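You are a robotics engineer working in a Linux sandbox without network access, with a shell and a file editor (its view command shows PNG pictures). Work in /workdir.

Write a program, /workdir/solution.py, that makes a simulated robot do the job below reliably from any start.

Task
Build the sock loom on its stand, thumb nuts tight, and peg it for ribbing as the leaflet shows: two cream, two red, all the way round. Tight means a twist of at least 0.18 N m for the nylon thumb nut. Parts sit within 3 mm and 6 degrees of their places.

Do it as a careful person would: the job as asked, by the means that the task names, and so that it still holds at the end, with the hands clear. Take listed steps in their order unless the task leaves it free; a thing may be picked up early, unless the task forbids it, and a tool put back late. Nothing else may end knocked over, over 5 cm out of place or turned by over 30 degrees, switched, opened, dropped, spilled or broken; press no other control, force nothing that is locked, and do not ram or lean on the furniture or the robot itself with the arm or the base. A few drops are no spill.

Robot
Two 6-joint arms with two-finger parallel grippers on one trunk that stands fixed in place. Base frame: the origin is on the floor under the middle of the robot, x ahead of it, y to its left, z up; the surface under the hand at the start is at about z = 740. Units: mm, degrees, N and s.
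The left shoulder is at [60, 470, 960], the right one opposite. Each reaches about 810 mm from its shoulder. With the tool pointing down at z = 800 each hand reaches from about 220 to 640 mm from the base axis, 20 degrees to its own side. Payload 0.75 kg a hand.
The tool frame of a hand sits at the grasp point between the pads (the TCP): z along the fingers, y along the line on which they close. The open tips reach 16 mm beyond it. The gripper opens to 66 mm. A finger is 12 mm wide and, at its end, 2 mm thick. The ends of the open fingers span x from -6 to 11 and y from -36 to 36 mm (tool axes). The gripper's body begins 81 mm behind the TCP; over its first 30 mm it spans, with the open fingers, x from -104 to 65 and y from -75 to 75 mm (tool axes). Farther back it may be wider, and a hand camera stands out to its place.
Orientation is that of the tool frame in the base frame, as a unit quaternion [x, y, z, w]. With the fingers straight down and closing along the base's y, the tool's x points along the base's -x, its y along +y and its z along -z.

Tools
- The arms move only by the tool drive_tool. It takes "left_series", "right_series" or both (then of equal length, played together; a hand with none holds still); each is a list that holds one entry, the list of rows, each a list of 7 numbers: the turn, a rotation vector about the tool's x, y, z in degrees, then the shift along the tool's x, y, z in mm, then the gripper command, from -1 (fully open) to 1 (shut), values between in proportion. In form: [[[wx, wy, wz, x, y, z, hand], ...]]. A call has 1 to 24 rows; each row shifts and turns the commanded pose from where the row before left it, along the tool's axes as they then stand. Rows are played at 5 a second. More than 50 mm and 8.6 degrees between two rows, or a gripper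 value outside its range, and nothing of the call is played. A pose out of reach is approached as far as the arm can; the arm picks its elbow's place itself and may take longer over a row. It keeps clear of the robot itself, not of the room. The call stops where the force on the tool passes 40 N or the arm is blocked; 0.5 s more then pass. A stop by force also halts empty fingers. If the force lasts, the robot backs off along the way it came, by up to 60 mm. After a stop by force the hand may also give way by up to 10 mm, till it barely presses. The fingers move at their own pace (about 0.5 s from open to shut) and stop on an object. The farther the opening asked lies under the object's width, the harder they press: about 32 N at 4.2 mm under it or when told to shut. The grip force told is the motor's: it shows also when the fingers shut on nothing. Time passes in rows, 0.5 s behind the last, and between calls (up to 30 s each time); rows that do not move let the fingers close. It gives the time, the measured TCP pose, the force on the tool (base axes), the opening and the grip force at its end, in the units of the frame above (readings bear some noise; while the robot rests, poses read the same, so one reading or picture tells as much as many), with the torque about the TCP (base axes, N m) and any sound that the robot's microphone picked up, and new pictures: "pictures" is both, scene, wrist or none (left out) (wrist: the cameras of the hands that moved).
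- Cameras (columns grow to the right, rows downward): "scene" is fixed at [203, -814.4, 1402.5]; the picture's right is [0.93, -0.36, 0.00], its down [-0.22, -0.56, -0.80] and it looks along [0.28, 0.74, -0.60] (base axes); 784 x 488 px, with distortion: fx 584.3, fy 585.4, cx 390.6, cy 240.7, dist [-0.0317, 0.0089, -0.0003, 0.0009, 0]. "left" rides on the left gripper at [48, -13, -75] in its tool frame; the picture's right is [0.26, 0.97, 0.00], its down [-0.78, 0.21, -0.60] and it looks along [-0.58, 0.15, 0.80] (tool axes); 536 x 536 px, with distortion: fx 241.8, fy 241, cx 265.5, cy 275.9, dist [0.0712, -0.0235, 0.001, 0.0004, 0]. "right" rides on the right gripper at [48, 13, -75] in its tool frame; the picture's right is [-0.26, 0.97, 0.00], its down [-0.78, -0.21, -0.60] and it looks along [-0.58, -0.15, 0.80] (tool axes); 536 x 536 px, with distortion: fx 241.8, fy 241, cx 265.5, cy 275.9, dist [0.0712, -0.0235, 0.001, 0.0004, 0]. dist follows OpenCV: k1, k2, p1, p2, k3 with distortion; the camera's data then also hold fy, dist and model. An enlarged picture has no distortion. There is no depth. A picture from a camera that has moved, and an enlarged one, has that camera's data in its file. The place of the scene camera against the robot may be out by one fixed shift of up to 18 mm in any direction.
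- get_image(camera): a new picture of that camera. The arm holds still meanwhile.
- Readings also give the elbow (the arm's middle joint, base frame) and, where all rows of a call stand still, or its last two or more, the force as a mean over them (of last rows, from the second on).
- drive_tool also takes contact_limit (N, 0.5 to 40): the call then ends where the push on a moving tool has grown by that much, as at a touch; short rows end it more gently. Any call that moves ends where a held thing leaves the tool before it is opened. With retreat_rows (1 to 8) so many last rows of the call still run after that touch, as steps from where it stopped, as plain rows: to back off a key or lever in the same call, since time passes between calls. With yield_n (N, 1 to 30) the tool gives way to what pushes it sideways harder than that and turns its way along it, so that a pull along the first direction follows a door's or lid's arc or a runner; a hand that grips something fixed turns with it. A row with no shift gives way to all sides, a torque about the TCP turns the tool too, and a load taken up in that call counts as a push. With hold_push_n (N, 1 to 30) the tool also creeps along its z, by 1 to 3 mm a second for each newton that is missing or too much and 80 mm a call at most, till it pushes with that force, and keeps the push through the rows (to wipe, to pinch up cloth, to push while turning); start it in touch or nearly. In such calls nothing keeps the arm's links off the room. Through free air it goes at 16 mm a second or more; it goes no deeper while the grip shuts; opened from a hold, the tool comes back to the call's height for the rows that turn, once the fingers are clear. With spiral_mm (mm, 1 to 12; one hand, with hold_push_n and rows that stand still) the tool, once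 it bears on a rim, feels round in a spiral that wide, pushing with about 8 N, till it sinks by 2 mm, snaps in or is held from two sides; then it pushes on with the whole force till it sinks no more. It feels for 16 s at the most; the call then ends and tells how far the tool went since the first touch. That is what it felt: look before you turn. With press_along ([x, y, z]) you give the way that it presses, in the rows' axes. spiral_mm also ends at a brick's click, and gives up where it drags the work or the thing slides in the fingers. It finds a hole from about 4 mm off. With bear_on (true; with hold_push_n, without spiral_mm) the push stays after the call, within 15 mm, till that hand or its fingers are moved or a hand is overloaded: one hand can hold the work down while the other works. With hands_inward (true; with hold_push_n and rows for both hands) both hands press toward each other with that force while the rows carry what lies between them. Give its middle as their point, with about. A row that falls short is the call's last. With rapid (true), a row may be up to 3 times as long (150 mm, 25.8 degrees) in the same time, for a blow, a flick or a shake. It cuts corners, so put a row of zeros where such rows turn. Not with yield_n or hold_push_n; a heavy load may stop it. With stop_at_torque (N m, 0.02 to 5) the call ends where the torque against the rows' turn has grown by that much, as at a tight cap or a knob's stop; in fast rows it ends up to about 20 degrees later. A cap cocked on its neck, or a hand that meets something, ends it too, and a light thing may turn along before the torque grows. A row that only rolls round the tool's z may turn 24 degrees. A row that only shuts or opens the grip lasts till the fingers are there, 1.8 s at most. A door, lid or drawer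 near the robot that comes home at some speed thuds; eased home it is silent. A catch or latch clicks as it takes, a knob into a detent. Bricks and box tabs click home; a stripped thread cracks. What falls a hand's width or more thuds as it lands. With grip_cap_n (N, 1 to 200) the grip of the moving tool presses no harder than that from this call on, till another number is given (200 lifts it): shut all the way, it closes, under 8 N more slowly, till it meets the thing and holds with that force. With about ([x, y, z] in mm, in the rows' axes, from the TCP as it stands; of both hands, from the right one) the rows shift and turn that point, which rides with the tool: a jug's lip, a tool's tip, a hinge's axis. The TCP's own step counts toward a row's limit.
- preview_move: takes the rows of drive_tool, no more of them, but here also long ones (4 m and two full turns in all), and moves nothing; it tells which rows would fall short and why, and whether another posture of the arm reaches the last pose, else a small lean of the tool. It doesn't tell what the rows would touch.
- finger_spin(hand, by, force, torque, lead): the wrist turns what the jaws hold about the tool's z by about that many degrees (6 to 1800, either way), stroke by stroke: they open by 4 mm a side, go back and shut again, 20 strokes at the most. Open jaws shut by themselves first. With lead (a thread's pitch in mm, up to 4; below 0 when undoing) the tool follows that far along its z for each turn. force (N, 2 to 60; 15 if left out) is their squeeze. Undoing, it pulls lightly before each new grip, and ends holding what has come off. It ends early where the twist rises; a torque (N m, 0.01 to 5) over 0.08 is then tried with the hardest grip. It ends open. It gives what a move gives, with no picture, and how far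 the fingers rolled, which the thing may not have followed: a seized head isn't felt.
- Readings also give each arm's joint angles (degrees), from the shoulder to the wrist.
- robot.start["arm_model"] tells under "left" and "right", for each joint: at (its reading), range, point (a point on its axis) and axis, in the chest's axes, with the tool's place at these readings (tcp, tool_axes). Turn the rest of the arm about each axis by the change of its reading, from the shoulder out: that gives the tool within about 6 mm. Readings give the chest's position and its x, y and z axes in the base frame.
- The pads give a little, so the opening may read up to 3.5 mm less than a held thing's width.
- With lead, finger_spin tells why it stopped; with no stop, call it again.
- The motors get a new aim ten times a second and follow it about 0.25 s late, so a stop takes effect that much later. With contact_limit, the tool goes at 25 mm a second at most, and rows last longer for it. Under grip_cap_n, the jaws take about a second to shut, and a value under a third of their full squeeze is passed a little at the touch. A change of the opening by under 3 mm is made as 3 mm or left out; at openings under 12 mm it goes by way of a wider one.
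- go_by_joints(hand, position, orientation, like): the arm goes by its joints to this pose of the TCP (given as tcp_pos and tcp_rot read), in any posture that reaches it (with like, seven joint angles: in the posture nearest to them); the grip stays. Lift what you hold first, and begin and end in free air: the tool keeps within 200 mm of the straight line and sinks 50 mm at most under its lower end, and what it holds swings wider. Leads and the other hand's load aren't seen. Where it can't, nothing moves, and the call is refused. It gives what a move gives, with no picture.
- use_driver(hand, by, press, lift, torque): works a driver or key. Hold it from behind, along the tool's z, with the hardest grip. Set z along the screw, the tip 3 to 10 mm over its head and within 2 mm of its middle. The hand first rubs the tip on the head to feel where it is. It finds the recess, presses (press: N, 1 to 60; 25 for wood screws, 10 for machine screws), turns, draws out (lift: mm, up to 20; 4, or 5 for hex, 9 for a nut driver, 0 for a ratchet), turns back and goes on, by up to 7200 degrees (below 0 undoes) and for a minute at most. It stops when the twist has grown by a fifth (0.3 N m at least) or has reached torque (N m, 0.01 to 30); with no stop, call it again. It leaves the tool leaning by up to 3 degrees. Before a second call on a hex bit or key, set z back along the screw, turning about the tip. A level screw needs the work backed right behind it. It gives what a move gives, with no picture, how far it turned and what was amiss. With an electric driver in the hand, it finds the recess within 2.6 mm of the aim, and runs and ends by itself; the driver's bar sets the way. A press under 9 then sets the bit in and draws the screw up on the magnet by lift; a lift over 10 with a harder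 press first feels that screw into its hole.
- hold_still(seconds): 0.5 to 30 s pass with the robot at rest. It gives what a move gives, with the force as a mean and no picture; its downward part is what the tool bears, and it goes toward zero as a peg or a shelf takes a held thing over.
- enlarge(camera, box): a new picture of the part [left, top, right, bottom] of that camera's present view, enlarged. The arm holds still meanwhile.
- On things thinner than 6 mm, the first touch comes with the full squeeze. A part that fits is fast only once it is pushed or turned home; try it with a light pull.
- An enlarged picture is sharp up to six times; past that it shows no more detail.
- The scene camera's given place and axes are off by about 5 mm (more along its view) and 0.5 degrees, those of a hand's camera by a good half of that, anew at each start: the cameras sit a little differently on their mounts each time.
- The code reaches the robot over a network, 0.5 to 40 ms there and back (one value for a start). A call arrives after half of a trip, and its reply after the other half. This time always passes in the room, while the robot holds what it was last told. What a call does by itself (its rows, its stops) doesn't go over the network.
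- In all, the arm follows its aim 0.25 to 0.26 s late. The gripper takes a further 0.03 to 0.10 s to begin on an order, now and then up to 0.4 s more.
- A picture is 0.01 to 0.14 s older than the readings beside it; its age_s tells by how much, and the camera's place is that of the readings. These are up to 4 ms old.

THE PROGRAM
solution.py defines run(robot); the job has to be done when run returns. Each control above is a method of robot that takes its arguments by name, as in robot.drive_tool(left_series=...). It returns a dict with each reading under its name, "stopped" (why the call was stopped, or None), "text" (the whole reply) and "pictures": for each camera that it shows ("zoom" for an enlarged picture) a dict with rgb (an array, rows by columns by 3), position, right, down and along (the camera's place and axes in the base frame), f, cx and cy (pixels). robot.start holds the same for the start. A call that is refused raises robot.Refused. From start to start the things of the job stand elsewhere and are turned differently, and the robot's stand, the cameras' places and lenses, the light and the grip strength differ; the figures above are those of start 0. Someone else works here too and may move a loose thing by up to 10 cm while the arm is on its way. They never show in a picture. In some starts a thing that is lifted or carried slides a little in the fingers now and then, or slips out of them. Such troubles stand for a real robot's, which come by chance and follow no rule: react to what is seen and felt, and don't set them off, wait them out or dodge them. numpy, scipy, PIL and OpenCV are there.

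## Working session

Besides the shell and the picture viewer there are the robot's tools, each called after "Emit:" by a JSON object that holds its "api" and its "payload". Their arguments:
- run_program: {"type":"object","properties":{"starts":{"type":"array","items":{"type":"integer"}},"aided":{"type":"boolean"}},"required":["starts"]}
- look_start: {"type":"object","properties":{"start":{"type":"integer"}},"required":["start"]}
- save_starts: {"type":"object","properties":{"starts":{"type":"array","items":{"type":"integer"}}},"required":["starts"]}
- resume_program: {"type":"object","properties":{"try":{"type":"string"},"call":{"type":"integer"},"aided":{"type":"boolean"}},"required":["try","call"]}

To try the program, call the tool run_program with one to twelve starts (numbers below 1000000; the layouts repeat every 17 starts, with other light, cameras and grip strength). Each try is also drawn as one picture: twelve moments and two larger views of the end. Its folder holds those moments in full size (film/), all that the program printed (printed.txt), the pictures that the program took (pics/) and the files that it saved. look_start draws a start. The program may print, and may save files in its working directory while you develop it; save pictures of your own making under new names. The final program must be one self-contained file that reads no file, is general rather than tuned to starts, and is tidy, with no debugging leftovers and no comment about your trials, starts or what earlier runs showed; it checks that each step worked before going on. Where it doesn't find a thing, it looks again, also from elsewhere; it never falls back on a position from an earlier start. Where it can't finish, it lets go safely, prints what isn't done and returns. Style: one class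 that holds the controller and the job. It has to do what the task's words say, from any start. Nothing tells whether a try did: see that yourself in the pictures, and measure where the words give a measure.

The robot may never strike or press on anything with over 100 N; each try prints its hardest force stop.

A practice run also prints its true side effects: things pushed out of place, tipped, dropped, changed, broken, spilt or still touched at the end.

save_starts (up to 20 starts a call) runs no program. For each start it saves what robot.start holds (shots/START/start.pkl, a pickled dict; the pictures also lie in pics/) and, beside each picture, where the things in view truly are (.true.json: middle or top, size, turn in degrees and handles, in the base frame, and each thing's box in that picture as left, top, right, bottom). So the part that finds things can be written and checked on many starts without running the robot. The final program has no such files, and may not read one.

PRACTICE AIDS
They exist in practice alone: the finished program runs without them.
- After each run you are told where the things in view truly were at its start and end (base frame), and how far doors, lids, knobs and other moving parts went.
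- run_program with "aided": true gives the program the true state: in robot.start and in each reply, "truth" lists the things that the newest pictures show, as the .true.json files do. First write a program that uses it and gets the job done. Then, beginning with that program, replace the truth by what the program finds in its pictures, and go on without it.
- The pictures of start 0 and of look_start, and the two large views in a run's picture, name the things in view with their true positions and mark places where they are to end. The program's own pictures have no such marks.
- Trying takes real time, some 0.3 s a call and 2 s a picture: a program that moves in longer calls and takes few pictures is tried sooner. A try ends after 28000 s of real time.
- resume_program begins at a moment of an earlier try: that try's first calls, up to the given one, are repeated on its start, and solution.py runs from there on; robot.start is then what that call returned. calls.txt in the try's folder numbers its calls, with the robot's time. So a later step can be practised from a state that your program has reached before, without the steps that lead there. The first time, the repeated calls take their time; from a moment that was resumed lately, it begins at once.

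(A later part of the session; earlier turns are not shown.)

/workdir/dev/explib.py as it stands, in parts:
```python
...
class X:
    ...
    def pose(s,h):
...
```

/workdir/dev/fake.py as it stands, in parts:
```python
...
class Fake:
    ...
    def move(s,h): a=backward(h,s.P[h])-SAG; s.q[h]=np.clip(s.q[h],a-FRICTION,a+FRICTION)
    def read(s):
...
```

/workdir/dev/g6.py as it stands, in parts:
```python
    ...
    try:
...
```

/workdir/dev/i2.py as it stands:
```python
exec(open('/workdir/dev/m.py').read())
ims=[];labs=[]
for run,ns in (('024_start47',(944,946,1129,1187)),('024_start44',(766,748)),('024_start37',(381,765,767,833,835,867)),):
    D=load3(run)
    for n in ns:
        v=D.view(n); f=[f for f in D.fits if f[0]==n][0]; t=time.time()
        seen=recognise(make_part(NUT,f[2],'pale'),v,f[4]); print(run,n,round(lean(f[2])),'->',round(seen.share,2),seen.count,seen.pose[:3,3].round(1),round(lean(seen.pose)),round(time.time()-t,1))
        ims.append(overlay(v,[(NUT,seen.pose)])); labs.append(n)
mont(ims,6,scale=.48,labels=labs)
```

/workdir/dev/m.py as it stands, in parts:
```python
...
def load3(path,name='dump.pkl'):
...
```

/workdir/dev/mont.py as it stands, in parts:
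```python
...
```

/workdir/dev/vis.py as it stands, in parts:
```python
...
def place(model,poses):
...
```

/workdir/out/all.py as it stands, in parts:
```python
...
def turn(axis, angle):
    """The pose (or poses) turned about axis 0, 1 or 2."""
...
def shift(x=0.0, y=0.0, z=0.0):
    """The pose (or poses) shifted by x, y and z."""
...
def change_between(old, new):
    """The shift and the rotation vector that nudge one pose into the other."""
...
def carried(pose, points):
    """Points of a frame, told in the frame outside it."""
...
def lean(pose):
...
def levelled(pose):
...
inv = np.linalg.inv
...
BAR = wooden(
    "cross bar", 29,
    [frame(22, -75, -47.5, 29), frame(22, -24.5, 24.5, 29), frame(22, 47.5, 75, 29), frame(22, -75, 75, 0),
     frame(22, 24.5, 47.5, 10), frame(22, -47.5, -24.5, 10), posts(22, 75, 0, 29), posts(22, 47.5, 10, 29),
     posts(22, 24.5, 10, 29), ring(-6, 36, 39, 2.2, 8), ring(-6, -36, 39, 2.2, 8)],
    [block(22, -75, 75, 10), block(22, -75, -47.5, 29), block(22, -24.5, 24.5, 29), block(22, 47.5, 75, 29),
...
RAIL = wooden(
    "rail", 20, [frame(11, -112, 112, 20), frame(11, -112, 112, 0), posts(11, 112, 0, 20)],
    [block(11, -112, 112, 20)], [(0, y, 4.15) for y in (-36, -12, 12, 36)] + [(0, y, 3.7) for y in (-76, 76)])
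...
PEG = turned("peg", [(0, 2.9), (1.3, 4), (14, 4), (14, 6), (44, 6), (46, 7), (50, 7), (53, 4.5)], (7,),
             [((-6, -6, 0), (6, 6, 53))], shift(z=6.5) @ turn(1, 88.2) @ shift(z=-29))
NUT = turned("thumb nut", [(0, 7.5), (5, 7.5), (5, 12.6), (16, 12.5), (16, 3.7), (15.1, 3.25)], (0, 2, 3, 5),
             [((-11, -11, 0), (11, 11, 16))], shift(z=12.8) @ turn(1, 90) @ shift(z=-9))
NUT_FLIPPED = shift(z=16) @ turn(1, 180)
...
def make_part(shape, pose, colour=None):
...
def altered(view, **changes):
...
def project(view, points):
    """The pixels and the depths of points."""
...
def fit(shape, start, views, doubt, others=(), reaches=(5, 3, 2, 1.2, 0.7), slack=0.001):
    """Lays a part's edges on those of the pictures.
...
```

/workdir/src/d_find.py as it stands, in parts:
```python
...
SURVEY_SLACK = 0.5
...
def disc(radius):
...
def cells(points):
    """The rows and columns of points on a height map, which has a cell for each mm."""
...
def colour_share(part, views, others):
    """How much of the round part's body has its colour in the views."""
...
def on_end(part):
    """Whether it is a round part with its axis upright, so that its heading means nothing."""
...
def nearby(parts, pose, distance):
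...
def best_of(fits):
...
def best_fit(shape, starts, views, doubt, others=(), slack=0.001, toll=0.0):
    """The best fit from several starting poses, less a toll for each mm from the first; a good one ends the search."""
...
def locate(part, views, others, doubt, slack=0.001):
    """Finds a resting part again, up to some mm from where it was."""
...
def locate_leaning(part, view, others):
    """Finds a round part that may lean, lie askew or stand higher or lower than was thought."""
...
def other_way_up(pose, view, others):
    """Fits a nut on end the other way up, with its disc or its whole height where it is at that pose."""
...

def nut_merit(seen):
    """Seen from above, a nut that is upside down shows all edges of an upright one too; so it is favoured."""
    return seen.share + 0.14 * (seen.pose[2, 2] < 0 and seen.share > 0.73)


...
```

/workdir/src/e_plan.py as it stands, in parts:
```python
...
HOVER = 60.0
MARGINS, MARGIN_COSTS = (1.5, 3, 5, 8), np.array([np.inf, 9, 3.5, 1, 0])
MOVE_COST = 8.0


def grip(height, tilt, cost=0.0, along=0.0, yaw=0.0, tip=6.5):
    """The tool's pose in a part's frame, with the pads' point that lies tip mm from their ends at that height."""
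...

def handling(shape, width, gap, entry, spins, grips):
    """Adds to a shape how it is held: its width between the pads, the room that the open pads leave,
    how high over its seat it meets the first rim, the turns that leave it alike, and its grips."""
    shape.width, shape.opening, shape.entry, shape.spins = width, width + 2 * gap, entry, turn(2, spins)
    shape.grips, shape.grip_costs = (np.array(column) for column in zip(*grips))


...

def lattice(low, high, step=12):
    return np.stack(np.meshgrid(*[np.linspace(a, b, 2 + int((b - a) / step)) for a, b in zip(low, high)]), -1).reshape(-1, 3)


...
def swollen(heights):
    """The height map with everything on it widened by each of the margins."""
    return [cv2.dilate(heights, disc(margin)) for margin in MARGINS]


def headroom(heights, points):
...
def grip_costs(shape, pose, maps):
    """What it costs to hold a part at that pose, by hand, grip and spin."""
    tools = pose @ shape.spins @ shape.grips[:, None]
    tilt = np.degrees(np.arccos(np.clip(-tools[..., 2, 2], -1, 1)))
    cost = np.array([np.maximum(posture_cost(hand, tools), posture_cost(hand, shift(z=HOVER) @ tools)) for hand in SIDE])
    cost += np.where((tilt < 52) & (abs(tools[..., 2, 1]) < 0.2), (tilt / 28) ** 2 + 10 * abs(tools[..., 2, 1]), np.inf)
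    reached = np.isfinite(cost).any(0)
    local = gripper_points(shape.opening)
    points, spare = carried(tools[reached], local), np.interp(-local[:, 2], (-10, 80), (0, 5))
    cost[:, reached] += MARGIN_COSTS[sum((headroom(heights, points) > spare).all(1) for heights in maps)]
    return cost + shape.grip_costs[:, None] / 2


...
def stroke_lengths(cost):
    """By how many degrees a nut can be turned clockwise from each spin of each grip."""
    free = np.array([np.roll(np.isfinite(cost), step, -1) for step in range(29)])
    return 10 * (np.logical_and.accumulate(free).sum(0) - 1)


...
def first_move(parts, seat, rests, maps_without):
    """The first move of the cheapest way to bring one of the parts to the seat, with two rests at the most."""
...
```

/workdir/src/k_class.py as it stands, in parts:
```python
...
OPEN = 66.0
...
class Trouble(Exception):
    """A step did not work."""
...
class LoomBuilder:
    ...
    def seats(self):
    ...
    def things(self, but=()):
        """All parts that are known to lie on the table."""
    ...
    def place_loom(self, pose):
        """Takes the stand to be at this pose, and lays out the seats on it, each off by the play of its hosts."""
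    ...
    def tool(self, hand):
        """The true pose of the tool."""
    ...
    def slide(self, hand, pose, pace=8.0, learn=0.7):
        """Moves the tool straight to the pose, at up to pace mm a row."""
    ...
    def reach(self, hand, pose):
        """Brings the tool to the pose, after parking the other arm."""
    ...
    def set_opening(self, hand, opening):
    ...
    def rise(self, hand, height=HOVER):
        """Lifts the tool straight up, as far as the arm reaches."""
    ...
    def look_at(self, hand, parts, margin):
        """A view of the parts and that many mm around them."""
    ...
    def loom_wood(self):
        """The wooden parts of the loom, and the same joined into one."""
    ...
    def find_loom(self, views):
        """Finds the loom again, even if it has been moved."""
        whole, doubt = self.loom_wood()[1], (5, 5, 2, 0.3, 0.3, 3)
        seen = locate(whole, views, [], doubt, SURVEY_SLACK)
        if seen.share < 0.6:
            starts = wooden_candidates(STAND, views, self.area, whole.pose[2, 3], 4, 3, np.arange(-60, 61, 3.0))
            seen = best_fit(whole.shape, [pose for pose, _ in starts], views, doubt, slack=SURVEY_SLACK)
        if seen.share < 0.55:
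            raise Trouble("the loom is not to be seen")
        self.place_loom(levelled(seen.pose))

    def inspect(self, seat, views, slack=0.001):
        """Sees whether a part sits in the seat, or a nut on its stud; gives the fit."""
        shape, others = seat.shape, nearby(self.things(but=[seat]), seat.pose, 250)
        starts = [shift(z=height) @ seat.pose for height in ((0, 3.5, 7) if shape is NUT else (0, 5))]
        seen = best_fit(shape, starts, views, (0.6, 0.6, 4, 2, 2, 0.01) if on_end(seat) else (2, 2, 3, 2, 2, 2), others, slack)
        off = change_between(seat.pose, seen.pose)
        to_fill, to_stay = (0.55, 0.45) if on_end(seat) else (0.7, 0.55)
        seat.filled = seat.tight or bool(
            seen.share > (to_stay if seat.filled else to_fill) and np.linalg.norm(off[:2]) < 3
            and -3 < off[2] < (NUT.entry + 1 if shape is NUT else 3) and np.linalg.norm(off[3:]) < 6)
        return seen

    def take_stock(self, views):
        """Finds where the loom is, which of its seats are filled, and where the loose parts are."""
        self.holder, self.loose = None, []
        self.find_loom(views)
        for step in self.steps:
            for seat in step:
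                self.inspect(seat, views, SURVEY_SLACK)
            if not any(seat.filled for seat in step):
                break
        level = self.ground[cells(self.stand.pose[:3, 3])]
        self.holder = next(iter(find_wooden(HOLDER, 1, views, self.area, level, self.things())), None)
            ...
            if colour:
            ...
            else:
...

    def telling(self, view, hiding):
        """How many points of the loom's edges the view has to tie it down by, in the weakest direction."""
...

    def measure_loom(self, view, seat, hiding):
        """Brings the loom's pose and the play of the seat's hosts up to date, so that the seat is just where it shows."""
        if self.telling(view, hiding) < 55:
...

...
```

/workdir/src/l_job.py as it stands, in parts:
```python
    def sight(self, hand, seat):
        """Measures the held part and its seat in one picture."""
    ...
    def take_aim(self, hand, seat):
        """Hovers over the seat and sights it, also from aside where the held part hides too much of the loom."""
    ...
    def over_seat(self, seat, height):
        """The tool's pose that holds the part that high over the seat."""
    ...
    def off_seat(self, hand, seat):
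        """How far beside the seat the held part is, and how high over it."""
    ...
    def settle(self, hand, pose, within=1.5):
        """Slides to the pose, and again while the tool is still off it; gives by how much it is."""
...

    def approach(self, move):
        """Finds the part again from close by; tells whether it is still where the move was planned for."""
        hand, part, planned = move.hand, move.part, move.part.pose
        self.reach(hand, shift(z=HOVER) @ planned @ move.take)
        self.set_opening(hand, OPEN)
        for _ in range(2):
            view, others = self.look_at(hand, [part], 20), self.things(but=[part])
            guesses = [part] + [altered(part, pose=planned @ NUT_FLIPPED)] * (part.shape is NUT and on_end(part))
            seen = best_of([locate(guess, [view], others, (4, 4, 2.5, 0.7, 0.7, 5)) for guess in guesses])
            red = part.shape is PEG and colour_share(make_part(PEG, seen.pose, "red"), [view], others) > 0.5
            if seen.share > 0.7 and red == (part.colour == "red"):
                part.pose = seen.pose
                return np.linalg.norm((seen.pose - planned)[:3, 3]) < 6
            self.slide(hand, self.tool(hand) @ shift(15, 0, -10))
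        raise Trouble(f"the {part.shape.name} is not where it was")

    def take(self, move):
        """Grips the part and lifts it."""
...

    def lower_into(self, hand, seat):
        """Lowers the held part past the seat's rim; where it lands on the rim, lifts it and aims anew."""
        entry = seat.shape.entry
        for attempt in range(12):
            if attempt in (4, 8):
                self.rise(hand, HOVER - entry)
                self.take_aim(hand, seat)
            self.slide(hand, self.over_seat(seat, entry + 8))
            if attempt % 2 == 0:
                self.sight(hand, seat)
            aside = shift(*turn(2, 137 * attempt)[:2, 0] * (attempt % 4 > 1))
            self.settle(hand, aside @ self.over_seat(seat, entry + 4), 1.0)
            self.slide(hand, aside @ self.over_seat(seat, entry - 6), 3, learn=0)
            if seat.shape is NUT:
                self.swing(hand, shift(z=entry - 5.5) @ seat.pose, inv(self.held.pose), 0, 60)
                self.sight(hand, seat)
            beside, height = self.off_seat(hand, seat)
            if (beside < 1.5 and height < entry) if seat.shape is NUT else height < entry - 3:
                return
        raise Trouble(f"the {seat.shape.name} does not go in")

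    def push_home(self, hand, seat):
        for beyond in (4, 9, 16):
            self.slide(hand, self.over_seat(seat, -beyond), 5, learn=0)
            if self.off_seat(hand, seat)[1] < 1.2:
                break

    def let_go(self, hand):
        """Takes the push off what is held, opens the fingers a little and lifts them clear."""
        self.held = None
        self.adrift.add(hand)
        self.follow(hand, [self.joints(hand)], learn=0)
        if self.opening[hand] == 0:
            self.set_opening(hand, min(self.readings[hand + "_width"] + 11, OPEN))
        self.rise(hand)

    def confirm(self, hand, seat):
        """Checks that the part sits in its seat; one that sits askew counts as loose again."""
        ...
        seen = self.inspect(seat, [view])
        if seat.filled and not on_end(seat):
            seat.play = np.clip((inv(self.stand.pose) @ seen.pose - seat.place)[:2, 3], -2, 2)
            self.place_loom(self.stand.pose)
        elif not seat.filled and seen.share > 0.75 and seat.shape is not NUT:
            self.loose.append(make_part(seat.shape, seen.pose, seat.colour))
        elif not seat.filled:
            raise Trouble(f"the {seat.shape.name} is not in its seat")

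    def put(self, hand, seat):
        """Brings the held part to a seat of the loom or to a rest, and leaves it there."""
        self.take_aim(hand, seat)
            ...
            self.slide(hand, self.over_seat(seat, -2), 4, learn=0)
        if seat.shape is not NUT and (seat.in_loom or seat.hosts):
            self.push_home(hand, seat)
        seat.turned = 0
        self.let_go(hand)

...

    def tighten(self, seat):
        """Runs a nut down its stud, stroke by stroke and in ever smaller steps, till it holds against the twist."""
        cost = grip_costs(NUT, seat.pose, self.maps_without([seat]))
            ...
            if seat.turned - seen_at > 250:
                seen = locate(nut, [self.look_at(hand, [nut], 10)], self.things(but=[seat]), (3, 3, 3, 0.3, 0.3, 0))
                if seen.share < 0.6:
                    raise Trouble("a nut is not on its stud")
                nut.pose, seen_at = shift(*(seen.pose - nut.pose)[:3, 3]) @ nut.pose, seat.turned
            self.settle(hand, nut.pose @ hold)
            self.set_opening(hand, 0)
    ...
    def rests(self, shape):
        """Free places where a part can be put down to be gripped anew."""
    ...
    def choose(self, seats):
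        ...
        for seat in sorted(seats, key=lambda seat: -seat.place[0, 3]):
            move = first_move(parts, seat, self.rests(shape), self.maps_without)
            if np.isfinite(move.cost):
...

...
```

```bash
cd /workdir; cp -r src out/src_bak4; python3 - <<'EOF'
import re
def sub(path, old, new, count=1):
    s=open(path).read()
    assert s.count(old)==count, (path, old, s.count(old))
    open(path,'w').write(s.replace(old,new))

# ---- d_find: recognise
s=open('src/d_find.py').read()
i=s.index('def nut_merit(seen):')
s=s[:i]+'''def ways_to_rest(nut):
    """The nut as it would be at the same place if it stood, stood upside down, or lay."""
    corners = carried(nut.pose, NUT.solids[0])
    spot = shift(*corners.mean(0)[:2], corners[:, 2].min())
    return [altered(nut, pose=spot @ way) for way in (np.eye(4), NUT_FLIPPED, *turn(2, np.arange(0, 360, 60)) @ NUT.lying)]


def recognise(part, view, others):
    """Finds a loose part again from close by, whichever way it rests.

    From above, a nut that is upside down shows all edges of an upright one too; so it is favoured.
    """
    others = nearby(others, part.pose, 250)
    fits, likely, unlikely = [locate(part, [view], others, (4, 4, 2.5, 0.7, 0.7, 5))], [part] * (part.shape is PEG), []
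    if part.shape is NUT:
        likely, unlikely = [part], ways_to_rest(part)
        if on_end(part):
            fits.append(other_way_up(fits[0].pose, view, others))
            likely.append(altered(part, pose=part.pose @ NUT_FLIPPED))
    for guesses, enough in ((likely, 0.82), (unlikely, 0.72)):
        if best_of(fits).share < enough:
            fresh = [locate_leaning(guess, view, others) for guess in guesses]
            fits += [seen for seen in fresh if seen.share > best_of(fits).share + 0.05]
    return max(fits, key=lambda seen: seen.share + 0.14 * (seen.pose[2, 2] < -0.85 and seen.share > 0.73))
'''
open('src/d_find.py','w').write(s)

# ---- e_plan
sub('src/e_plan.py','MARGINS, MARGIN_COSTS = (1.5, 3, 5, 8), np.array([np.inf, 9, 3.5, 1, 0])\nMOVE_COST = 8.0\n',
 'MOVE_COST, LAST_RESORT = 8.0, 60.0\nMARGINS, MARGIN_COSTS = (1.5, 3, 5, 8), np.array([np.inf, LAST_RESORT, 9, 3.5, 1, 0])\n')
s=open('src/e_plan.py').read()
i=s.index('def handling('); j=s.index('def lattice(')
s=s[:i]+'''def handling(shape, width, gap, entry, past_rim, spins, grips):
    """Adds to a shape how it is held: its width between the pads, the room that the open pads leave, how high over
    its seat it meets the first rim and at what height it is past that, the turns that leave it alike, and its grips."""
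    shape.width, shape.opening, shape.spins = width, width + 2 * gap, turn(2, spins)
    shape.entry, shape.past_rim = entry, past_rim
    shape.grips, shape.grip_costs = (np.array(column) for column in zip(*grips))


TILTS, ROUND = (0, 15, 30, 45), np.arange(0, 360, 10)
handling(BAR, 44, 7, 7, 4, [0],
         [grip(20, sign * tilt, abs(along) / 20, along, yaw)
          for tilt in TILTS for sign in (1, -1) for along in (-14, 0, 14) for yaw in (90, -90)])
handling(RAIL, 22, 5, 29, 23, [0, 180],
         [grip(11, sign * tilt, abs(along) / 20 + 30 * (abs(along) > 64), along, 90)
          for tilt in TILTS for sign in (1, -1) for along in range(-96, 97, 16)])
handling(PEG, 14, 4, 14, 8, ROUND,
         [grip(height, tilt, cost) for tilt in TILTS for height, cost in ((41, 0), (47, 1.5))] + [grip(42, 45, 1.5, tip=3)]
         + [grip(height, tilt, cost, tip=4.5) for tilt in (-90, 90) for height, cost in ((32, 1), (20, 4), (44, 4))]
         + [grip(30, tilt, 1.5, tip=3.5) for tilt in (-120, 120)] + [grip(30, tilt, 2, tip=3) for tilt in (-135, 135)])
handling(NUT, 25, 5, 9, 6, ROUND,
         [grip(11.5, tilt) for tilt in TILTS] + [grip(10.5, tilt) for tilt in (-90, 90)]
         + [grip(7.5, tilt, tip=4) for tilt in (-120, 120, -135, 135, 180)])


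'''+s[j:]
open('src/e_plan.py','w').write(s)
sub('src/e_plan.py','''    """The height map with everything on it widened by each of the margins."""
    return [cv2.dilate(heights, disc(margin)) for margin in MARGINS]''',
'''    """The height map shrunk a little, for grips of last resort, and widened by each of the margins."""
    return [cv2.erode(heights, disc(3)) - 3] + [cv2.dilate(heights, disc(margin)) for margin in MARGINS]''')
sub('src/e_plan.py','''    cost[:, reached] += MARGIN_COSTS[sum((headroom(heights, points) > spare).all(1) for heights in maps)]
''','''    above = (points[..., 2] - carried(pose, shape.solids[0])[:, 2].min() > spare - 1).all(1)
    cost[:, reached] += MARGIN_COSTS[above * sum((headroom(heights, points) > spare).all(1) for heights in maps)]
''')
sub('src/e_plan.py','np.roll(np.isfinite(cost), step, -1)','np.roll(cost < LAST_RESORT, step, -1)')

# ---- k_class
sub('src/k_class.py','''            seen = best_fit(whole.shape, [pose for pose, _ in starts], views, doubt, slack=SURVEY_SLACK)
        if seen.share < 0.55:''','''            seen = best_of([seen, best_fit(whole.shape, [pose for pose, _ in starts], views, doubt, slack=SURVEY_SLACK)])
        if seen.share < 0.5:''')
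s=open('src/k_class.py').read()
i=s.index('    def inspect('); j=s.index('    def take_stock(')
s=s[:i]+'''    def inspect(self, seat, views, slack=0.001):
        """Sees whether a part sits in the seat, or a nut on its stud; gives the fit."""
        shape, others = seat.shape, nearby(self.things(but=[seat]), seat.pose, 250)
        starts = shift(z=(0, 3.5, 7) if shape is NUT else (0, 5, 10)) @ seat.pose
        seen = best_fit(shape, starts, views, (0.6, 0.6, 4, 2, 2, 0.01) if on_end(seat) else (2, 2, 3, 2, 2, 2), others, slack)
        ends = shape.boxes[0] * ([0, 0, 1] if on_end(seat) else [0, 1, 0])
        off = carried(seen.pose, ends) - carried(seat.pose, ends)
        to_fill, to_stay = (0.55, 0.45) if on_end(seat) else (0.7, 0.55)
        screwed_down = seat.tight or (not on_end(seat) and any(other.tight for other in self.seats()))
        seat.filled = screwed_down or bool(
            seen.share > (to_stay if seat.filled else to_fill) and np.linalg.norm(off[:, :2], axis=1).max() < 5
            and -3 < off[:, 2].mean() < (NUT.entry + 1 if shape is NUT else 3) and np.ptp(off[:, 2]) < 7)
        return seen

'''+s[j:]
i=s.index('    def measure_loom(')
s=s[:i]+'''    def misfit(self, view, part, hiding):
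        """How far beside its place a wooden part of the loom shows, in the stand's x and y; NaN if it doesn't show."""
        seen = fit(part.shape, part.pose, [view], (0.5, 0.5, 0.1, 0.1, 0.1, 0.3), hiding + self.things(but=[part]), (1.5, 1, 0.7))
        return (inv(self.stand.pose) @ (seen.pose - part.pose))[:2, 3] * (1 if seen.share > 0.6 and seen.count > 25 else np.nan)

    def measure_loom(self, view, seat, hiding):
        """Brings the loom's pose and the play of its parts up to date, so that the seat is just where it shows."""
        if self.telling(view, hiding) < 55:
            return
        wood, whole = self.loom_wood()
        seen = locate(whole, [view], hiding + self.things(but=wood), (3, 3, 2, 0.5, 0.5, 1.5))
        if seen.share < 0.5:
            raise Trouble("the loom is not where it was")
        self.place_loom(seen.pose)
        misfits, remainder = [self.misfit(view, part, hiding) for part in wood], np.zeros(2)
        for part, misfit in zip(wood[1:], misfits[1:]):
            before, part.play = part.play, np.clip(part.play + 0.4 * np.nan_to_num(misfit - misfits[0]), -1.5, 1.5)
            if any(part is host for host in seat.hosts):
                remainder += np.nan_to_num(misfit + before - part.play) / len(seat.hosts)
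        pivot = shift(*seat.place[:3, 3])
        self.place_loom(levelled(seen.pose @ shift(*remainder) @ pivot) @ inv(pivot))

    def measure_held(self, hand, view):
        """Brings the held part's pose in the tool's frame up to date, from all views of it since it last slid."""
        held, view = self.held, altered(view, camera=self.mount[hand], free=view.between)
        swing = 2 if held.shape.profile is None else 6
        starts = [shift(3.5, 0, 9) @ turn(1, angle * swing) @ shift(x - 3.5, 0, z - 9) @ held.pose
                  for angle in (0, 2, -2, 4, -4) for x, z in ((0, 0), (0, 5), (4, 0), (-4, 0))]
        doubt = (2, 0.7, 2, 1, swing / 2, 1)
        seen = best_fit(held.shape, starts, [view], doubt)
        unmoved = fit(held.shape, held.pose, [view], doubt, reaches=(1.5, 1, 0.7))
        if held.views and unmoved.share > seen.share - 0.08:
            seen = unmoved
        (before, depth), (now, _) = (project(view, carried(pose, held.shape.boxes[0])) for pose in (held.pose, seen.pose))
        if seen.share > 0.6 and (np.linalg.norm(now - before, axis=1) * depth / view.f).max() > 1.5:
            held.pose, held.views = seen.pose, []
        held.views = held.views[-3:] + [view]
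        seen = fit(held.shape, held.pose, held.views, doubt, reaches=(1.5, 1, 0.7, 0.5))
        if seen.share < 0.45:
            raise Trouble(f"the {held.shape.name} is not as it should be in the fingers")
        held.pose = seen.pose

'''
open('src/k_class.py','w').write(s)

# ---- l_job
s=open('src/l_job.py').read()
i=s.index('    def approach('); j=s.index('    def take(self')
s=s[:i]+'''    def approach(self, move):
        """Finds the part again from close by; tells whether it still rests as the move was planned for."""
        hand, part, planned = move.hand, move.part, move.part.pose
        self.reach(hand, shift(z=HOVER) @ planned @ move.take)
        self.set_opening(hand, OPEN)
        for _ in range(2):
            view, others = self.look_at(hand, [part], 20), self.things(but=[part])
            seen = recognise(part, view, others)
            red = part.shape is PEG and colour_share(make_part(PEG, seen.pose, "red"), [view], others) > 0.5
            if seen.share > 0.7 and red == (part.colour == "red"):
                part.pose, change = seen.pose, change_between(planned, seen.pose)
                return np.linalg.norm(change[:3]) < 6 and np.linalg.norm(change[3:]) < 8
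            self.slide(hand, self.tool(hand) @ shift(15, 0, -10))
        raise Trouble(f"the {part.shape.name} is not where it was")

'''+s[j:]
i=s.index('    def lower_into('); j=s.index('    def let_go(')
s=s[:i]+'''    def lower_into(self, hand, seat):
        """Lowers the held part into the seat; where it lands on the rim, lifts it and aims anew."""
        entry, past_rim = seat.shape.entry, seat.shape.past_rim
        for attempt in range(12):
            if attempt in (4, 8):
                self.rise(hand, HOVER - entry)
                self.take_aim(hand, seat)
            self.slide(hand, self.over_seat(seat, entry + 8))
            self.sight(hand, seat)
            aside = shift(*turn(2, 137 * attempt)[:2, 0] * (attempt % 4 > 1))
            self.settle(hand, aside @ self.over_seat(seat, entry + 4), 1.0)
            self.slide(hand, aside @ self.over_seat(seat, past_rim - 3), 3, learn=0)
            if self.start_nut(hand, seat) if seat.shape is NUT else self.push_home(hand, seat):
                return
        raise Trouble(f"the {seat.shape.name} does not go in")

    def start_nut(self, hand, seat):
        """Gives the held nut its first turn; tells whether it is on the stud."""
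        self.swing(hand, shift(z=NUT.past_rim - 2.5) @ seat.pose, inv(self.held.pose), 0, 60)
        self.sight(hand, seat)
        beside, height = self.off_seat(hand, seat)
        return beside < 1.5 and height < NUT.entry

    def push_home(self, hand, seat):
        """Pushes the held part down if it is past the rim; tells whether it is, and didn't skid off."""
        if self.off_seat(hand, seat)[1] > seat.shape.past_rim:
            return False
        for beyond in (4, 9, 16):
            self.slide(hand, self.over_seat(seat, -beyond), 5, learn=0)
            beside, height = self.off_seat(hand, seat)
            if beside > 5 and height > 6:
                return False
            if height < 1.2:
                break
        return True

'''+s[j:]
open('src/l_job.py','w').write(s)
sub('src/l_job.py','''        if seat.filled and not on_end(seat):
            seat.play = np.clip((inv(self.stand.pose) @ seen.pose - seat.place)[:2, 3], -2, 2)
            self.place_loom(self.stand.pose)
        elif not seat.filled and seen.share > 0.75 and seat.shape is not NUT:
            self.loose.append(make_part(seat.shape, seen.pose, seat.colour))
        elif not seat.filled:
            raise Trouble(f"the {seat.shape.name} is not in its seat")
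''','''        if not seat.filled:
            if seen.share < 0.75 or seat.shape is NUT:
                raise Trouble(f"the {seat.shape.name} is not in its seat")
            self.loose.append(make_part(seat.shape, seen.pose, seat.colour))
''')
sub('src/l_job.py','''        if seat.shape is not NUT and (seat.in_loom or seat.hosts):
            self.push_home(hand, seat)
''','')
sub('src/l_job.py','''    def tighten(self, seat):
''','''    def watch_nut(self, hand, seat, nut):
        """Finds a nut on its stud again, and with it the loom; one that is upside down counts as loose again."""
        view, others = self.look_at(hand, [nut], 10), nearby(self.things(but=[seat]), seat.pose, 250)
        seen = locate(nut, [view], others, (3, 3, 3, 0.3, 0.3, 0))
        flipped = other_way_up(seen.pose, view, others)
        if flipped.share > max(seen.share, 0.73):
            seat.filled = False
            self.loose.append(make_part(NUT, flipped.pose, seat.colour))
        elif seen.share < 0.6:
            raise Trouble("a nut is not on its stud")
        x, y, z = (seen.pose - seat.pose)[:3, 3]
        self.place_loom(shift(x, y) @ self.stand.pose)
        nut.pose = shift(z=np.clip(z, -2, NUT.entry)) @ seat.pose

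    def tighten(self, seat):
''')
sub('src/l_job.py','''                seen = locate(nut, [self.look_at(hand, [nut], 10)], self.things(but=[seat]), (3, 3, 3, 0.3, 0.3, 0))
                if seen.share < 0.6:
                    raise Trouble("a nut is not on its stud")
                nut.pose, seen_at = shift(*(seen.pose - nut.pose)[:3, 3]) @ nut.pose, seat.turned
''','''                self.watch_nut(hand, seat, nut)
                seen_at = seat.turned
                if not seat.filled:
                    return self.let_go(hand)
''')
sub('src/l_job.py','move = first_move(parts, seat, self.rests(shape), self.maps_without)','move = first_move(nearby(parts, seat.pose, 12) or parts, seat, self.rests(shape), self.maps_without)')
EOF
cat > dev/j1.py <<'EOF'
exec(open('/workdir/dev/m.py').read())
import re
# flipped false positives on the looks in tighten, and recognise on approach views
R=[];A=[]
for run in sys.argv[1:]:
    D=load3(run); done=set()
    for n,shape,st,res,others,doubt,held in D.fits:
        if n in done or held: continue
        if shape is NUT and tuple(doubt[:5])==(3,3,3,.3,.3):
            done.add(n); v=D.view(n); a=fit(NUT,res,[v],doubt,others,(1,.7)); b=other_way_up(res,v,others); R.append((a.share,b.share))
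            if b.share>.7: print(run,n,'tighten',round(a.share,2),round(b.share,2))
        elif tuple(doubt[:5])==(4,4,2.5,.7,.7) and shape.profile is not None:
            done.add(n); v=D.view(n); a=fit(shape,res,[v],doubt,others,(1,.7))
            col='pale'
            if shape is PEG and colour_share(make_part(PEG,res,'red'),[v],others)>.5: col='red'
            t=time.time(); b=recognise(make_part(shape,st,col),v,others); ch=change_between(res,b.pose); A.append((a.share,b.share,time.time()-t))
            if np.linalg.norm(ch[:3])>2 or np.linalg.norm(ch[3:])>4: print(run,n,shape.name,col,round(lean(st)),round(a.share,2),round(b.share,2),ch.round(1),flush=True)
R=np.array(R);A=np.array(A); print(len(R),np.percentile(R,[0,10,50,90,100],axis=0).T); print(len(A),np.percentile(A,[0,10,50,90,100],axis=0).T)
EOF
(python3 dev/j1.py 023_start34 023_start35 023_start38 023_start39 023_start42 023_start45 023_start50 024_start49 > out/j1a.txt 2>&1 &) ; python3 dev/j1.py 024_start36 024_start37 024_start40 024_start41 024_start43 024_start44 024_start46 024_start47 024_start48; sleep 5; cat out/j1a.txt
```

```text
024_start36 219 thumb nut pale 0 0.54 0.61 [  5.8   0.9   0.9   3.9 -10.8  -0.5]
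024_start36 221 thumb nut pale 0 0.57 0.61 [  -8.6   -0.1   22.6   -0.  -175.9   -4.3]
024_start36 1032 tighten 0.99 0.72
024_start37 381 thumb nut pale 0 0.77 0.89 [  -0.1   -0.    20.9    0.  -179.8    0. ]
024_start37 429 tighten 0.95 0.71
024_start37 450 tighten 0.96 0.72
024_start37 490 tighten 0.96 0.73
024_start37 511 tighten 0.93 0.72
024_start37 767 thumb nut pale 0 0.69 0.9 [  -0.6    0.1   21.6    0.  -179.9    0.8]
024_start37 830 thumb nut pale 0 0.71 0.88 [  -0.3    0.    21.2   -0.  -179.8    0.5]
024_start37 835 thumb nut pale 1 0.73 0.83 [ -1.2  -0.2  22.1  -0.  178.9   0.2]
024_start37 867 tighten 0.74 0.85
024_start37 886 tighten 0.71 0.86
024_start37 905 tighten 0.75 0.94
024_start37 925 tighten 0.69 0.89
024_start37 944 tighten 0.72 0.93
024_start37 963 tighten 0.67 0.95
024_start37 982 tighten 0.75 0.95
024_start37 1001 tighten 0.77 0.83
024_start37 1020 tighten 0.78 0.78
024_start37 1041 tighten 0.69 0.81
024_start37 1136 tighten 0.71 0.9
024_start37 1175 tighten 0.68 0.74
024_start37 1196 tighten 0.78 0.73
024_start37 1216 tighten 0.73 0.76
024_start37 1236 tighten 0.82 0.75
024_start37 1257 tighten 0.79 0.87
024_start37 1278 tighten 0.79 0.81
024_start37 1298 tighten 0.85 0.83
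024_start37 1318 tighten 0.76 0.75
024_start37 1377 tighten 0.63 0.94
024_start37 1396 tighten 0.72 0.94
024_start37 1417 tighten 0.74 0.73
024_start37 1437 tighten 0.7 0.78
024_start37 1456 tighten 0.88 0.8
024_start37 1517 tighten 0.64 0.8
024_start37 1536 tighten 0.74 0.82
024_start37 1555 tighten 0.83 0.96
024_start37 1574 tighten 0.79 0.84
024_start37 1593 tighten 0.9 0.95
024_start37 1652 tighten 0.66 0.85
024_start37 1672 tighten 0.73 0.73
024_start37 1691 tighten 0.68 0.96
024_start37 1710 tighten 0.68 0.92
024_start37 1729 tighten 0.71 0.94
024_start37 1748 tighten 0.76 0.91
024_start37 1767 tighten 0.7 0.94
024_start37 1787 tighten 0.74 0.93
024_start37 1807 tighten 0.73 0.79
024_start37 1828 tighten 0.87 0.94
024_start37 1847 tighten 0.69 0.86
024_start37 1867 tighten 0.74 0.74
024_start37 1926 thumb nut pale 0 0.65 0.66 [ -0.6  -0.3  22.6  -0.  179.5  -0.7]
024_start37 1928 thumb nut pale 0 0.42 0.61 [ 14.5 -11.5  11.4 -70.   58.5  81.4]
024_start37 2039 tighten 0.7 0.91
024_start37 2058 tighten 0.71 0.92
024_start37 2079 tighten 0.8 0.72
024_start37 2141 tighten 0.64 0.88
024_start37 2162 tighten 0.58 0.86
024_start37 2183 tighten 0.83 0.9
024_start37 2202 tighten 0.81 0.9
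024_start37 2222 tighten 0.92 0.9
024_start37 2241 tighten 0.8 0.81
024_start37 2304 tighten 0.77 0.71
024_start37 2323 tighten 0.64 0.76
024_start37 2361 tighten 0.72 0.87
024_start37 2381 tighten 0.88 0.95
024_start37 2400 tighten 0.7 0.78
024_start41 912 tighten 0.96 0.72
024_start41 931 tighten 0.96 0.78
024_start41 970 tighten 0.99 0.76
024_start41 991 tighten 0.96 0.79
024_start41 1030 tighten 0.96 0.72
024_start44 250 tighten 0.95 0.73
024_start44 269 tighten 0.96 0.79
024_start44 288 tighten 0.95 0.83
024_start44 307 tighten 1.0 0.79
024_start44 326 tighten 0.96 0.73
024_start44 345 tighten 0.93 0.79
024_start44 364 tighten 1.0 0.74
024_start44 613 tighten 0.95 0.72
024_start44 651 tighten 0.9 0.77
024_start44 670 tighten 0.96 0.75
024_start44 710 tighten 0.97 0.75
024_start44 729 tighten 1.0 0.87
024_start44 766 thumb nut pale 90 0.77 0.78 [ -4.6   4.3 -14.8   1.   -0.    1. ]
024_start44 770 thumb nut pale 89 0.67 0.73 [ 0.1  0.5  0.9  7.6  0.1 -0.6]
024_start46 376 tighten 0.97 0.72
024_start46 404 tighten 0.96 0.74
024_start46 492 tighten 0.98 0.78
024_start46 522 tighten 0.96 0.71
024_start46 786 tighten 0.96 0.73
024_start46 805 tighten 0.99 0.75
024_start46 826 tighten 0.97 0.7
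024_start46 847 tighten 0.97 0.77
024_start46 885 tighten 1.0 0.74
024_start46 904 tighten 0.97 0.7
024_start46 1099 tighten 0.97 0.71
024_start47 329 tighten 0.95 0.76
024_start47 348 tighten 0.97 0.73
024_start47 367 tighten 1.0 0.81
024_start47 386 tighten 0.93 0.81
024_start47 405 tighten 0.95 0.81
024_start47 443 tighten 0.97 0.81
024_start47 637 tighten 0.83 0.71
024_start47 694 tighten 0.8 0.77
024_start47 809 tighten 1.0 0.74
024_start47 828 tighten 0.97 0.74
024_start47 848 tighten 0.99 0.77
024_start47 886 tighten 0.93 0.76
024_start47 906 tighten 0.97 0.73
024_start47 944 thumb nut pale 0 0.71 0.85 [-2.8  0.1 -0.7 -0.2 13.1 -0. ]
024_start47 946 thumb nut pale 0 0.63 0.92 [-4.   0.1  0.5  0.4 13.5 -0.1]
024_start47 1002 thumb nut pale 0 0.64 0.88 [-3.5  0.2  0.2  0.4 13.3 -0.1]
024_start47 1004 thumb nut pale 0 0.69 0.89 [-3.6  0.2 -0.1  0.4 13.3 -0. ]
024_start47 1129 thumb nut pale 0 0.76 0.88 [-2.2  0.3 -1.8  0.1 13.2 -0. ]
024_start47 1131 thumb nut pale 0 0.63 0.91 [-3.6  0.1 -0.1  0.2 13.7 -0. ]
024_start47 1187 thumb nut pale 90 0.76 0.89 [ 14.5   1.4 -15.3   2.8 -76.   -3.6]
024_start47 1189 thumb nut pale 90 0.63 0.85 [ 13.6   1.5 -14.6   2.1 -76.9  -2.7]
024_start47 1191 thumb nut pale 90 0.69 0.76 [-6.6  0.5 -3.1  0.1 -0.7 -3.5]
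024_start47 1247 thumb nut pale 0 0.59 0.87 [-3.3  0.1 -0.1  0.3 13.  -0. ]
024_start47 1249 thumb nut pale 0 0.63 0.86 [-3.4  0.2 -0.4  0.3 13.6 -0. ]
024_start48 511 tighten 0.97 0.72
024_start48 543 tighten 0.99 0.72
024_start48 575 tighten 0.98 0.71
024_start48 608 tighten 0.92 0.74
024_start48 935 tighten 1.0 0.7
024_start48 977 tighten 0.96 0.7
327 [[0.58 0.74 0.96 0.99 1.  ]
 [0.47 0.55 0.64 0.83 0.96]]
141 [[0.42 0.7  0.93 0.98 1.  ]
 [0.61 0.84 0.93 0.98 1.  ]
 [0.01 0.01 0.03 0.51 5.17]]
023_start34 272 tighten 0.99 0.76
023_start35 292 tighten 0.96 0.71
023_start35 372 tighten 0.97 0.74
023_start35 520 tighten 0.99 0.72
023_start35 615 tighten 0.96 0.72
023_start35 806 tighten 0.93 0.71
023_start35 1058 peg pale 0 0.29 0.33 [ 1.8  7.7  1.5  0.7 -3.6  0.1]
023_start42 259 tighten 0.96 0.71
023_start42 278 tighten 0.97 0.74
023_start42 318 tighten 0.97 0.72
023_start42 471 tighten 1.0 0.71
023_start45 428 thumb nut pale 0 0.51 0.59 [ 11.    7.   13.4 105.4  44.1 -76. ]
023_start45 430 thumb nut pale 0 0.45 0.58 [ -3.9  -7.3   8.3 -34.2  71.9  56. ]
254 [[0.84 0.91 0.96 0.99 1.  ]
 [0.46 0.52 0.58 0.67 0.76]]
149 [[0.29 0.86 0.94 0.99 1.  ]
 [0.33 0.85 0.94 0.99 1.  ]
 [0.01 0.01 0.02 0.05 5.01]]
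```

```bash
cd /workdir; python3 dev/sum.py 024_start44 | sed -n 5,22p | cut -c1-200; cat > dev/j2.py <<'EOF'
exec(open('/workdir/dev/m.py').read())
D=load3('024_start44')
for f in D.fits:
    if f[0] in (748,766,768,770): print(f[0],f[1].name,f[2][:3,3].round(1),f[3][:3,3].round(1),round(lean(f[3])),D.ground[cells(f[2][:3,3])], carried(f[3],NUT.solids[0])[:,2].min().round(1))
import glob,os
for run in sorted(os.path.basename(p) for p in glob.glob('/workdir/runs/02[34]_*')):
    D=load3(run); done=set(); out=[]
    for n,shape,st,res,others,doubt,held in D.fits:
        if n in done or held: continue
        if tuple(doubt[:5])==(4,4,2.5,.7,.7) and shape is NUT and lean(st)<20:
            done.add(n); v=D.view(n); a=fit(shape,res,[v],doubt,others,(1,.7)); b=other_way_up(res,v,others); out.append(f'{a.share:.2f}/{b.share:.2f}')
    print(run,*out,flush=True)
EOF
python3 dev/j2.py
```

```text
n=136 t=210 rail(620,-320,749) -> seat [470 15 777] right 12.7 /30 30 | L.88/253 L.78/207 o26.9 o26.4 L.76/182 o26.8 o25.9 o L.86/255 OK
n=176 t=261 rail(513,-257,749) -> seat [397 18 777] right 10.2 /15 15 | L.88/376 L.90/289 o26.6 o o L.89/562 OK
n=203 t=294 thum(494,417,748) -> seat [469 94 796] left 8.3 /0 0 | L.90/316 L.96/238 L.67/296 o6.6 L.68/489 OK
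TIGHTEN n=226 t=326 [471 93 797] | L.74/478 OK 19 22 40 51
n=382 t=540 thum(551,443,748) -> seat [469 -58 797] left 14.5 /30 30 | L.75/312 L.78/252 L.79/259 o6.1 L.82/247 OK
TIGHTEN n=406 t=574 [469 -58 797] | L.71/318 OK 12 19 35 45
n=567 t=797 thum(506,362,748) -> seat [396 93 796] left 8.3 /0 0 | L.69/335 L.70/267 L.77/353 o L.68/488 OK
TIGHTEN n=589 t=829 [396 93 796] | L.75/485 OK 8 17 38 44
n=745 t=1042 thum(631,383,752)L90 -> rest [ 303 -111 762] left 34.7 /30 30 | 
n=762 t=1071 thum(303,-111,762)L90 -> seat [396 -57 797] right 19.2 /46 45 | 
n=766 t=1081 thum(305,-116,776)L89 -> seat [396 -57 797] right 19.1 /45 45 | !!the thumb nut is not where it was < approach  L.71/4003
STOCK n=824 t=1126 cpu=35 xx xx TTT. ...... ...... stan(429,19,748) 0.7
TROUBLE no thumb nut is to be seen < choose < choose < work < work < build < run < <module>
STOCK n=877 t=1196 cpu=46 xx xx TTT. ...... ...... stan(429,19,749) 0.5
n=877 t=1196 thum(302,-111,761)L90 -> seat [394 -58 797] right 19.2 /46 45 | L.76/689 L.74/417 L.77/334 o6.4 L.70/218 OK
TIGHTEN n=900 t=1262 [394 -57 797] | L.77/375 OK 19 22 44 46
n=1058 t=1482 peg(549,-189,748) -> seat [467 33 783] right 10.3 /30 30 | L.66/321 L.63/294 o o12.9 L.70/329 o6.7 o-0.4 L.70/303 OK
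n=1088 t=1520 peg(615,-129,748) -> seat [466 56 783] right 14.1 /30 30 | L.75/323 L.74/283 o11.7 o o0.3 L.76/248 OK
748 thumb nut [630.8 383.4 751.9] [629.6 383.2 753.4] 90 739.11804 740.8
766 thumb nut [ 302.8 -111.   762. ] [ 304.9 -116.4  776. ] 89 748.11804 763.5
768 thumb nut [ 304.9 -116.4  776. ] [ 305.2 -117.   779.3] 89 748.11804 766.8
770 thumb nut [ 304.9 -116.4  776. ] [ 304.9 -116.2  780.5] 89 748.11804 768.0
023_start34 0.89/0.48 0.92/0.52 0.94/0.54 0.92/0.51 0.91/0.65
023_start35 0.95/0.51 0.97/0.54 0.92/0.51 0.87/0.45
023_start38 0.96/0.55 0.92/0.57 0.95/0.53 0.97/0.54
023_start39 0.92/0.52 0.94/0.61 0.97/0.54 0.97/0.56
023_start42 0.92/0.51 0.92/0.51 0.99/0.59 0.96/0.57
023_start45 0.93/0.53 0.93/0.52 0.51/0.44 0.45/0.45 0.93/0.56 0.99/0.57 0.96/0.54 0.99/0.61
023_start50 0.88/0.51 0.97/0.57 0.97/0.63 0.97/0.55 0.95/0.63
024_start36 0.54/0.49 0.57/0.52 0.96/0.54 0.93/0.48 0.98/0.61 0.91/0.54 0.99/0.57
024_start37 0.99/0.56 0.77/0.88 0.94/0.55 0.97/0.55 0.89/0.84 0.69/0.89 0.69/0.87 0.71/0.86 0.95/0.83 0.73/0.83 0.65/0.65 0.42/0.33
024_start40 0.92/0.52 0.98/0.63 0.87/0.53 0.96/0.59
024_start41 0.93/0.47 0.97/0.52 0.96/0.54 0.97/0.52 0.91/0.52
024_start43 0.92/0.55 0.95/0.59 0.96/0.56 0.93/0.55
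024_start44 0.92/0.55 0.92/0.52 0.95/0.55
024_start46 0.90/0.61 0.99/0.58 1.00/0.59 0.97/0.55 0.95/0.57 0.99/0.55
024_start47 0.96/0.54 0.95/0.64 0.92/0.67 0.71/0.43 0.63/0.51 0.64/0.48 0.69/0.53 0.76/0.49 0.63/0.53 0.59/0.54 0.63/0.51
024_start48 0.95/0.52 0.99/0.57 0.97/0.56 0.95/0.60 0.95/0.57
024_start49 0.90/0.50 0.93/0.54 0.93/0.52 0.97/0.58 0.96/0.52 0.89/0.53
```

```bash
cd /workdir; python3 - <<'EOF'
def sub(path, old, new, count=1):
    s=open(path).read()
    assert s.count(old)==count, (path, old, s.count(old))
    open(path,'w').write(s.replace(old,new))
s=open('src/d_find.py').read()
i=s.index('def ways_to_rest(')
s=s[:i]+'''def lowest(shape, pose):
    return carried(pose, shape.solids[0])[:, 2].min()


def ways_to_rest(nut):
    """The nut as it would be at the same place if it stood, stood upside down, or lay."""
    spot = shift(*carried(nut.pose, NUT.boxes[0]).mean(0)[:2], lowest(NUT, nut.pose))
    return [altered(nut, pose=spot @ way) for way in (np.eye(4), NUT_FLIPPED, *turn(2, np.arange(0, 360, 60)) @ NUT.lying)]


def recognise(part, view, others):
    """Finds a loose part again from close by, whichever way it rests.

    From above, a nut that is upside down shows all edges of an upright one too; so it is favoured.
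    """
    def merit(seen):
        return seen.share - 0.012 * max(abs(lowest(part.shape, seen.pose) - lowest(part.shape, part.pose)) - 6, 0)

    others = nearby(others, part.pose, 250)
    fits = [locate(part, [view], others, (4, 4, 2.5, 0.7, 0.7, 5))]
    likely = [] if part.shape.profile is None else [part]
    if part.shape is NUT and on_end(part):
        fits.append(other_way_up(fits[0].pose, view, others))
        likely.append(altered(part, pose=part.pose @ NUT_FLIPPED))
    for guesses, enough in ((likely, 0.82), (ways_to_rest(part) if part.shape is NUT else [], 0.72)):
        best = max(map(merit, fits))
        if best < enough:
            fits += [seen for seen in (locate_leaning(guess, view, others) for guess in guesses) if merit(seen) > best + 0.05]
    return max(fits, key=lambda seen: merit(seen) + 0.14 * (seen.pose[2, 2] < -0.85 and seen.share > 0.73))
'''
open('src/d_find.py','w').write(s)
sub('src/e_plan.py','carried(pose, shape.solids[0])[:, 2].min() > spare - 1','lowest(shape, pose) > spare - 1')
sub('src/l_job.py','flipped.share > max(seen.share, 0.73)','flipped.share > max(seen.share + 0.06, 0.78)')
EOF
python3 dev/i2.py; python3 dev/g6.py 023_start34 024_start36 024_start37 024_start46 024_start47
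cat > dev/j3.py <<'EOF'
import re,glob,numpy as np
from scipy.spatial.transform import Rotation as R
ends=dict(peg=[(0,0,0),(0,0,53)],thu=[(0,0,0),(0,0,16)],rai=[(0,-112,0),(0,112,0)],cro=[(-75,0,0),(75,0,0)])
rows={k:[] for k in ends}
for f in sorted(glob.glob('/workdir/runs/02[34]*/log.txt')):
    L=open(f).read().split('\n')
    for i,l in enumerate(L):
        m=re.match(r'    fit (peg|thumb nut|rail|cross bar) v(\d+)(\+?) (\S+)/(\d+) \[(.*)\]',l)
        if not m: continue
        conf='CONFIRM' in L[i+1]
        if not(conf or m[3]): continue
        ch=np.array(m[6].split(),float); k=m[1][:3]; e=np.array(ends[k],float); off=R.from_rotvec(ch[3:],degrees=True).apply(e)-e+ch[:3]
        sh=float(m[4]); r=(sh,np.linalg.norm(off[:,:2],axis=1).max(),off[:,2].mean(),np.ptp(off[:,2]))
        rows[k].append(r)
        if sh>.55 and (r[1]>3.5 or r[3]>4 or (abs(r[2])>2.3 and k!='thu') or np.linalg.norm(ch[3:])>5): print(f[-14:-8],m[1],m[2],m[3],np.round(r,1),ch,L[i+1] if conf else '')
for k,r in rows.items():
    r=np.array(r); r=r[r[:,0]>.55]; print(k,len(r),np.percentile(r,[0,5,50,95,100],axis=0).T.round(2).tolist())
EOF
python3 dev/j3.py
```

```text
024_start47 944 0 -> 0.85 78 [688.1 429.2 742.5] 14 0.9
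024_start47 946 0 -> 0.92 88 [688.1 429.2 742.5] 14 0.8
024_start47 1129 0 -> 0.88 82 [688.1 429.2 743.1] 14 0.7
024_start47 1187 90 -> 0.89 82 [687.9 429.1 742.4] 14 3.8
024_start44 766 90 -> 0.78 82 [ 300.2 -112.1  761.2] 90 1.1
024_start44 748 90 -> 0.84 65 [629.6 383.2 753.4] 90 0.0
024_start37 381 0 -> 0.89 74 [667.2 423.7 760.6] 180 0.2
024_start37 765 180 -> 0.85 69 [667.6 423.3 759.7] 180 0.0
024_start37 767 0 -> 0.9 75 [667.2 423.9 761.4] 179 0.2
024_start37 833 180 -> 0.85 69 [668.  423.  759.8] 180 0.0
024_start37 835 1 -> 0.83 68 [666.6 423.5 761.8] 178 0.2
024_start37 867 0 -> 0.85 69 [396.6 -57.9 814.3] 180 0.2
Still running in the background as job /tmp/bash_jobs.1000/db92c20c4e42 (pid 7811).
```

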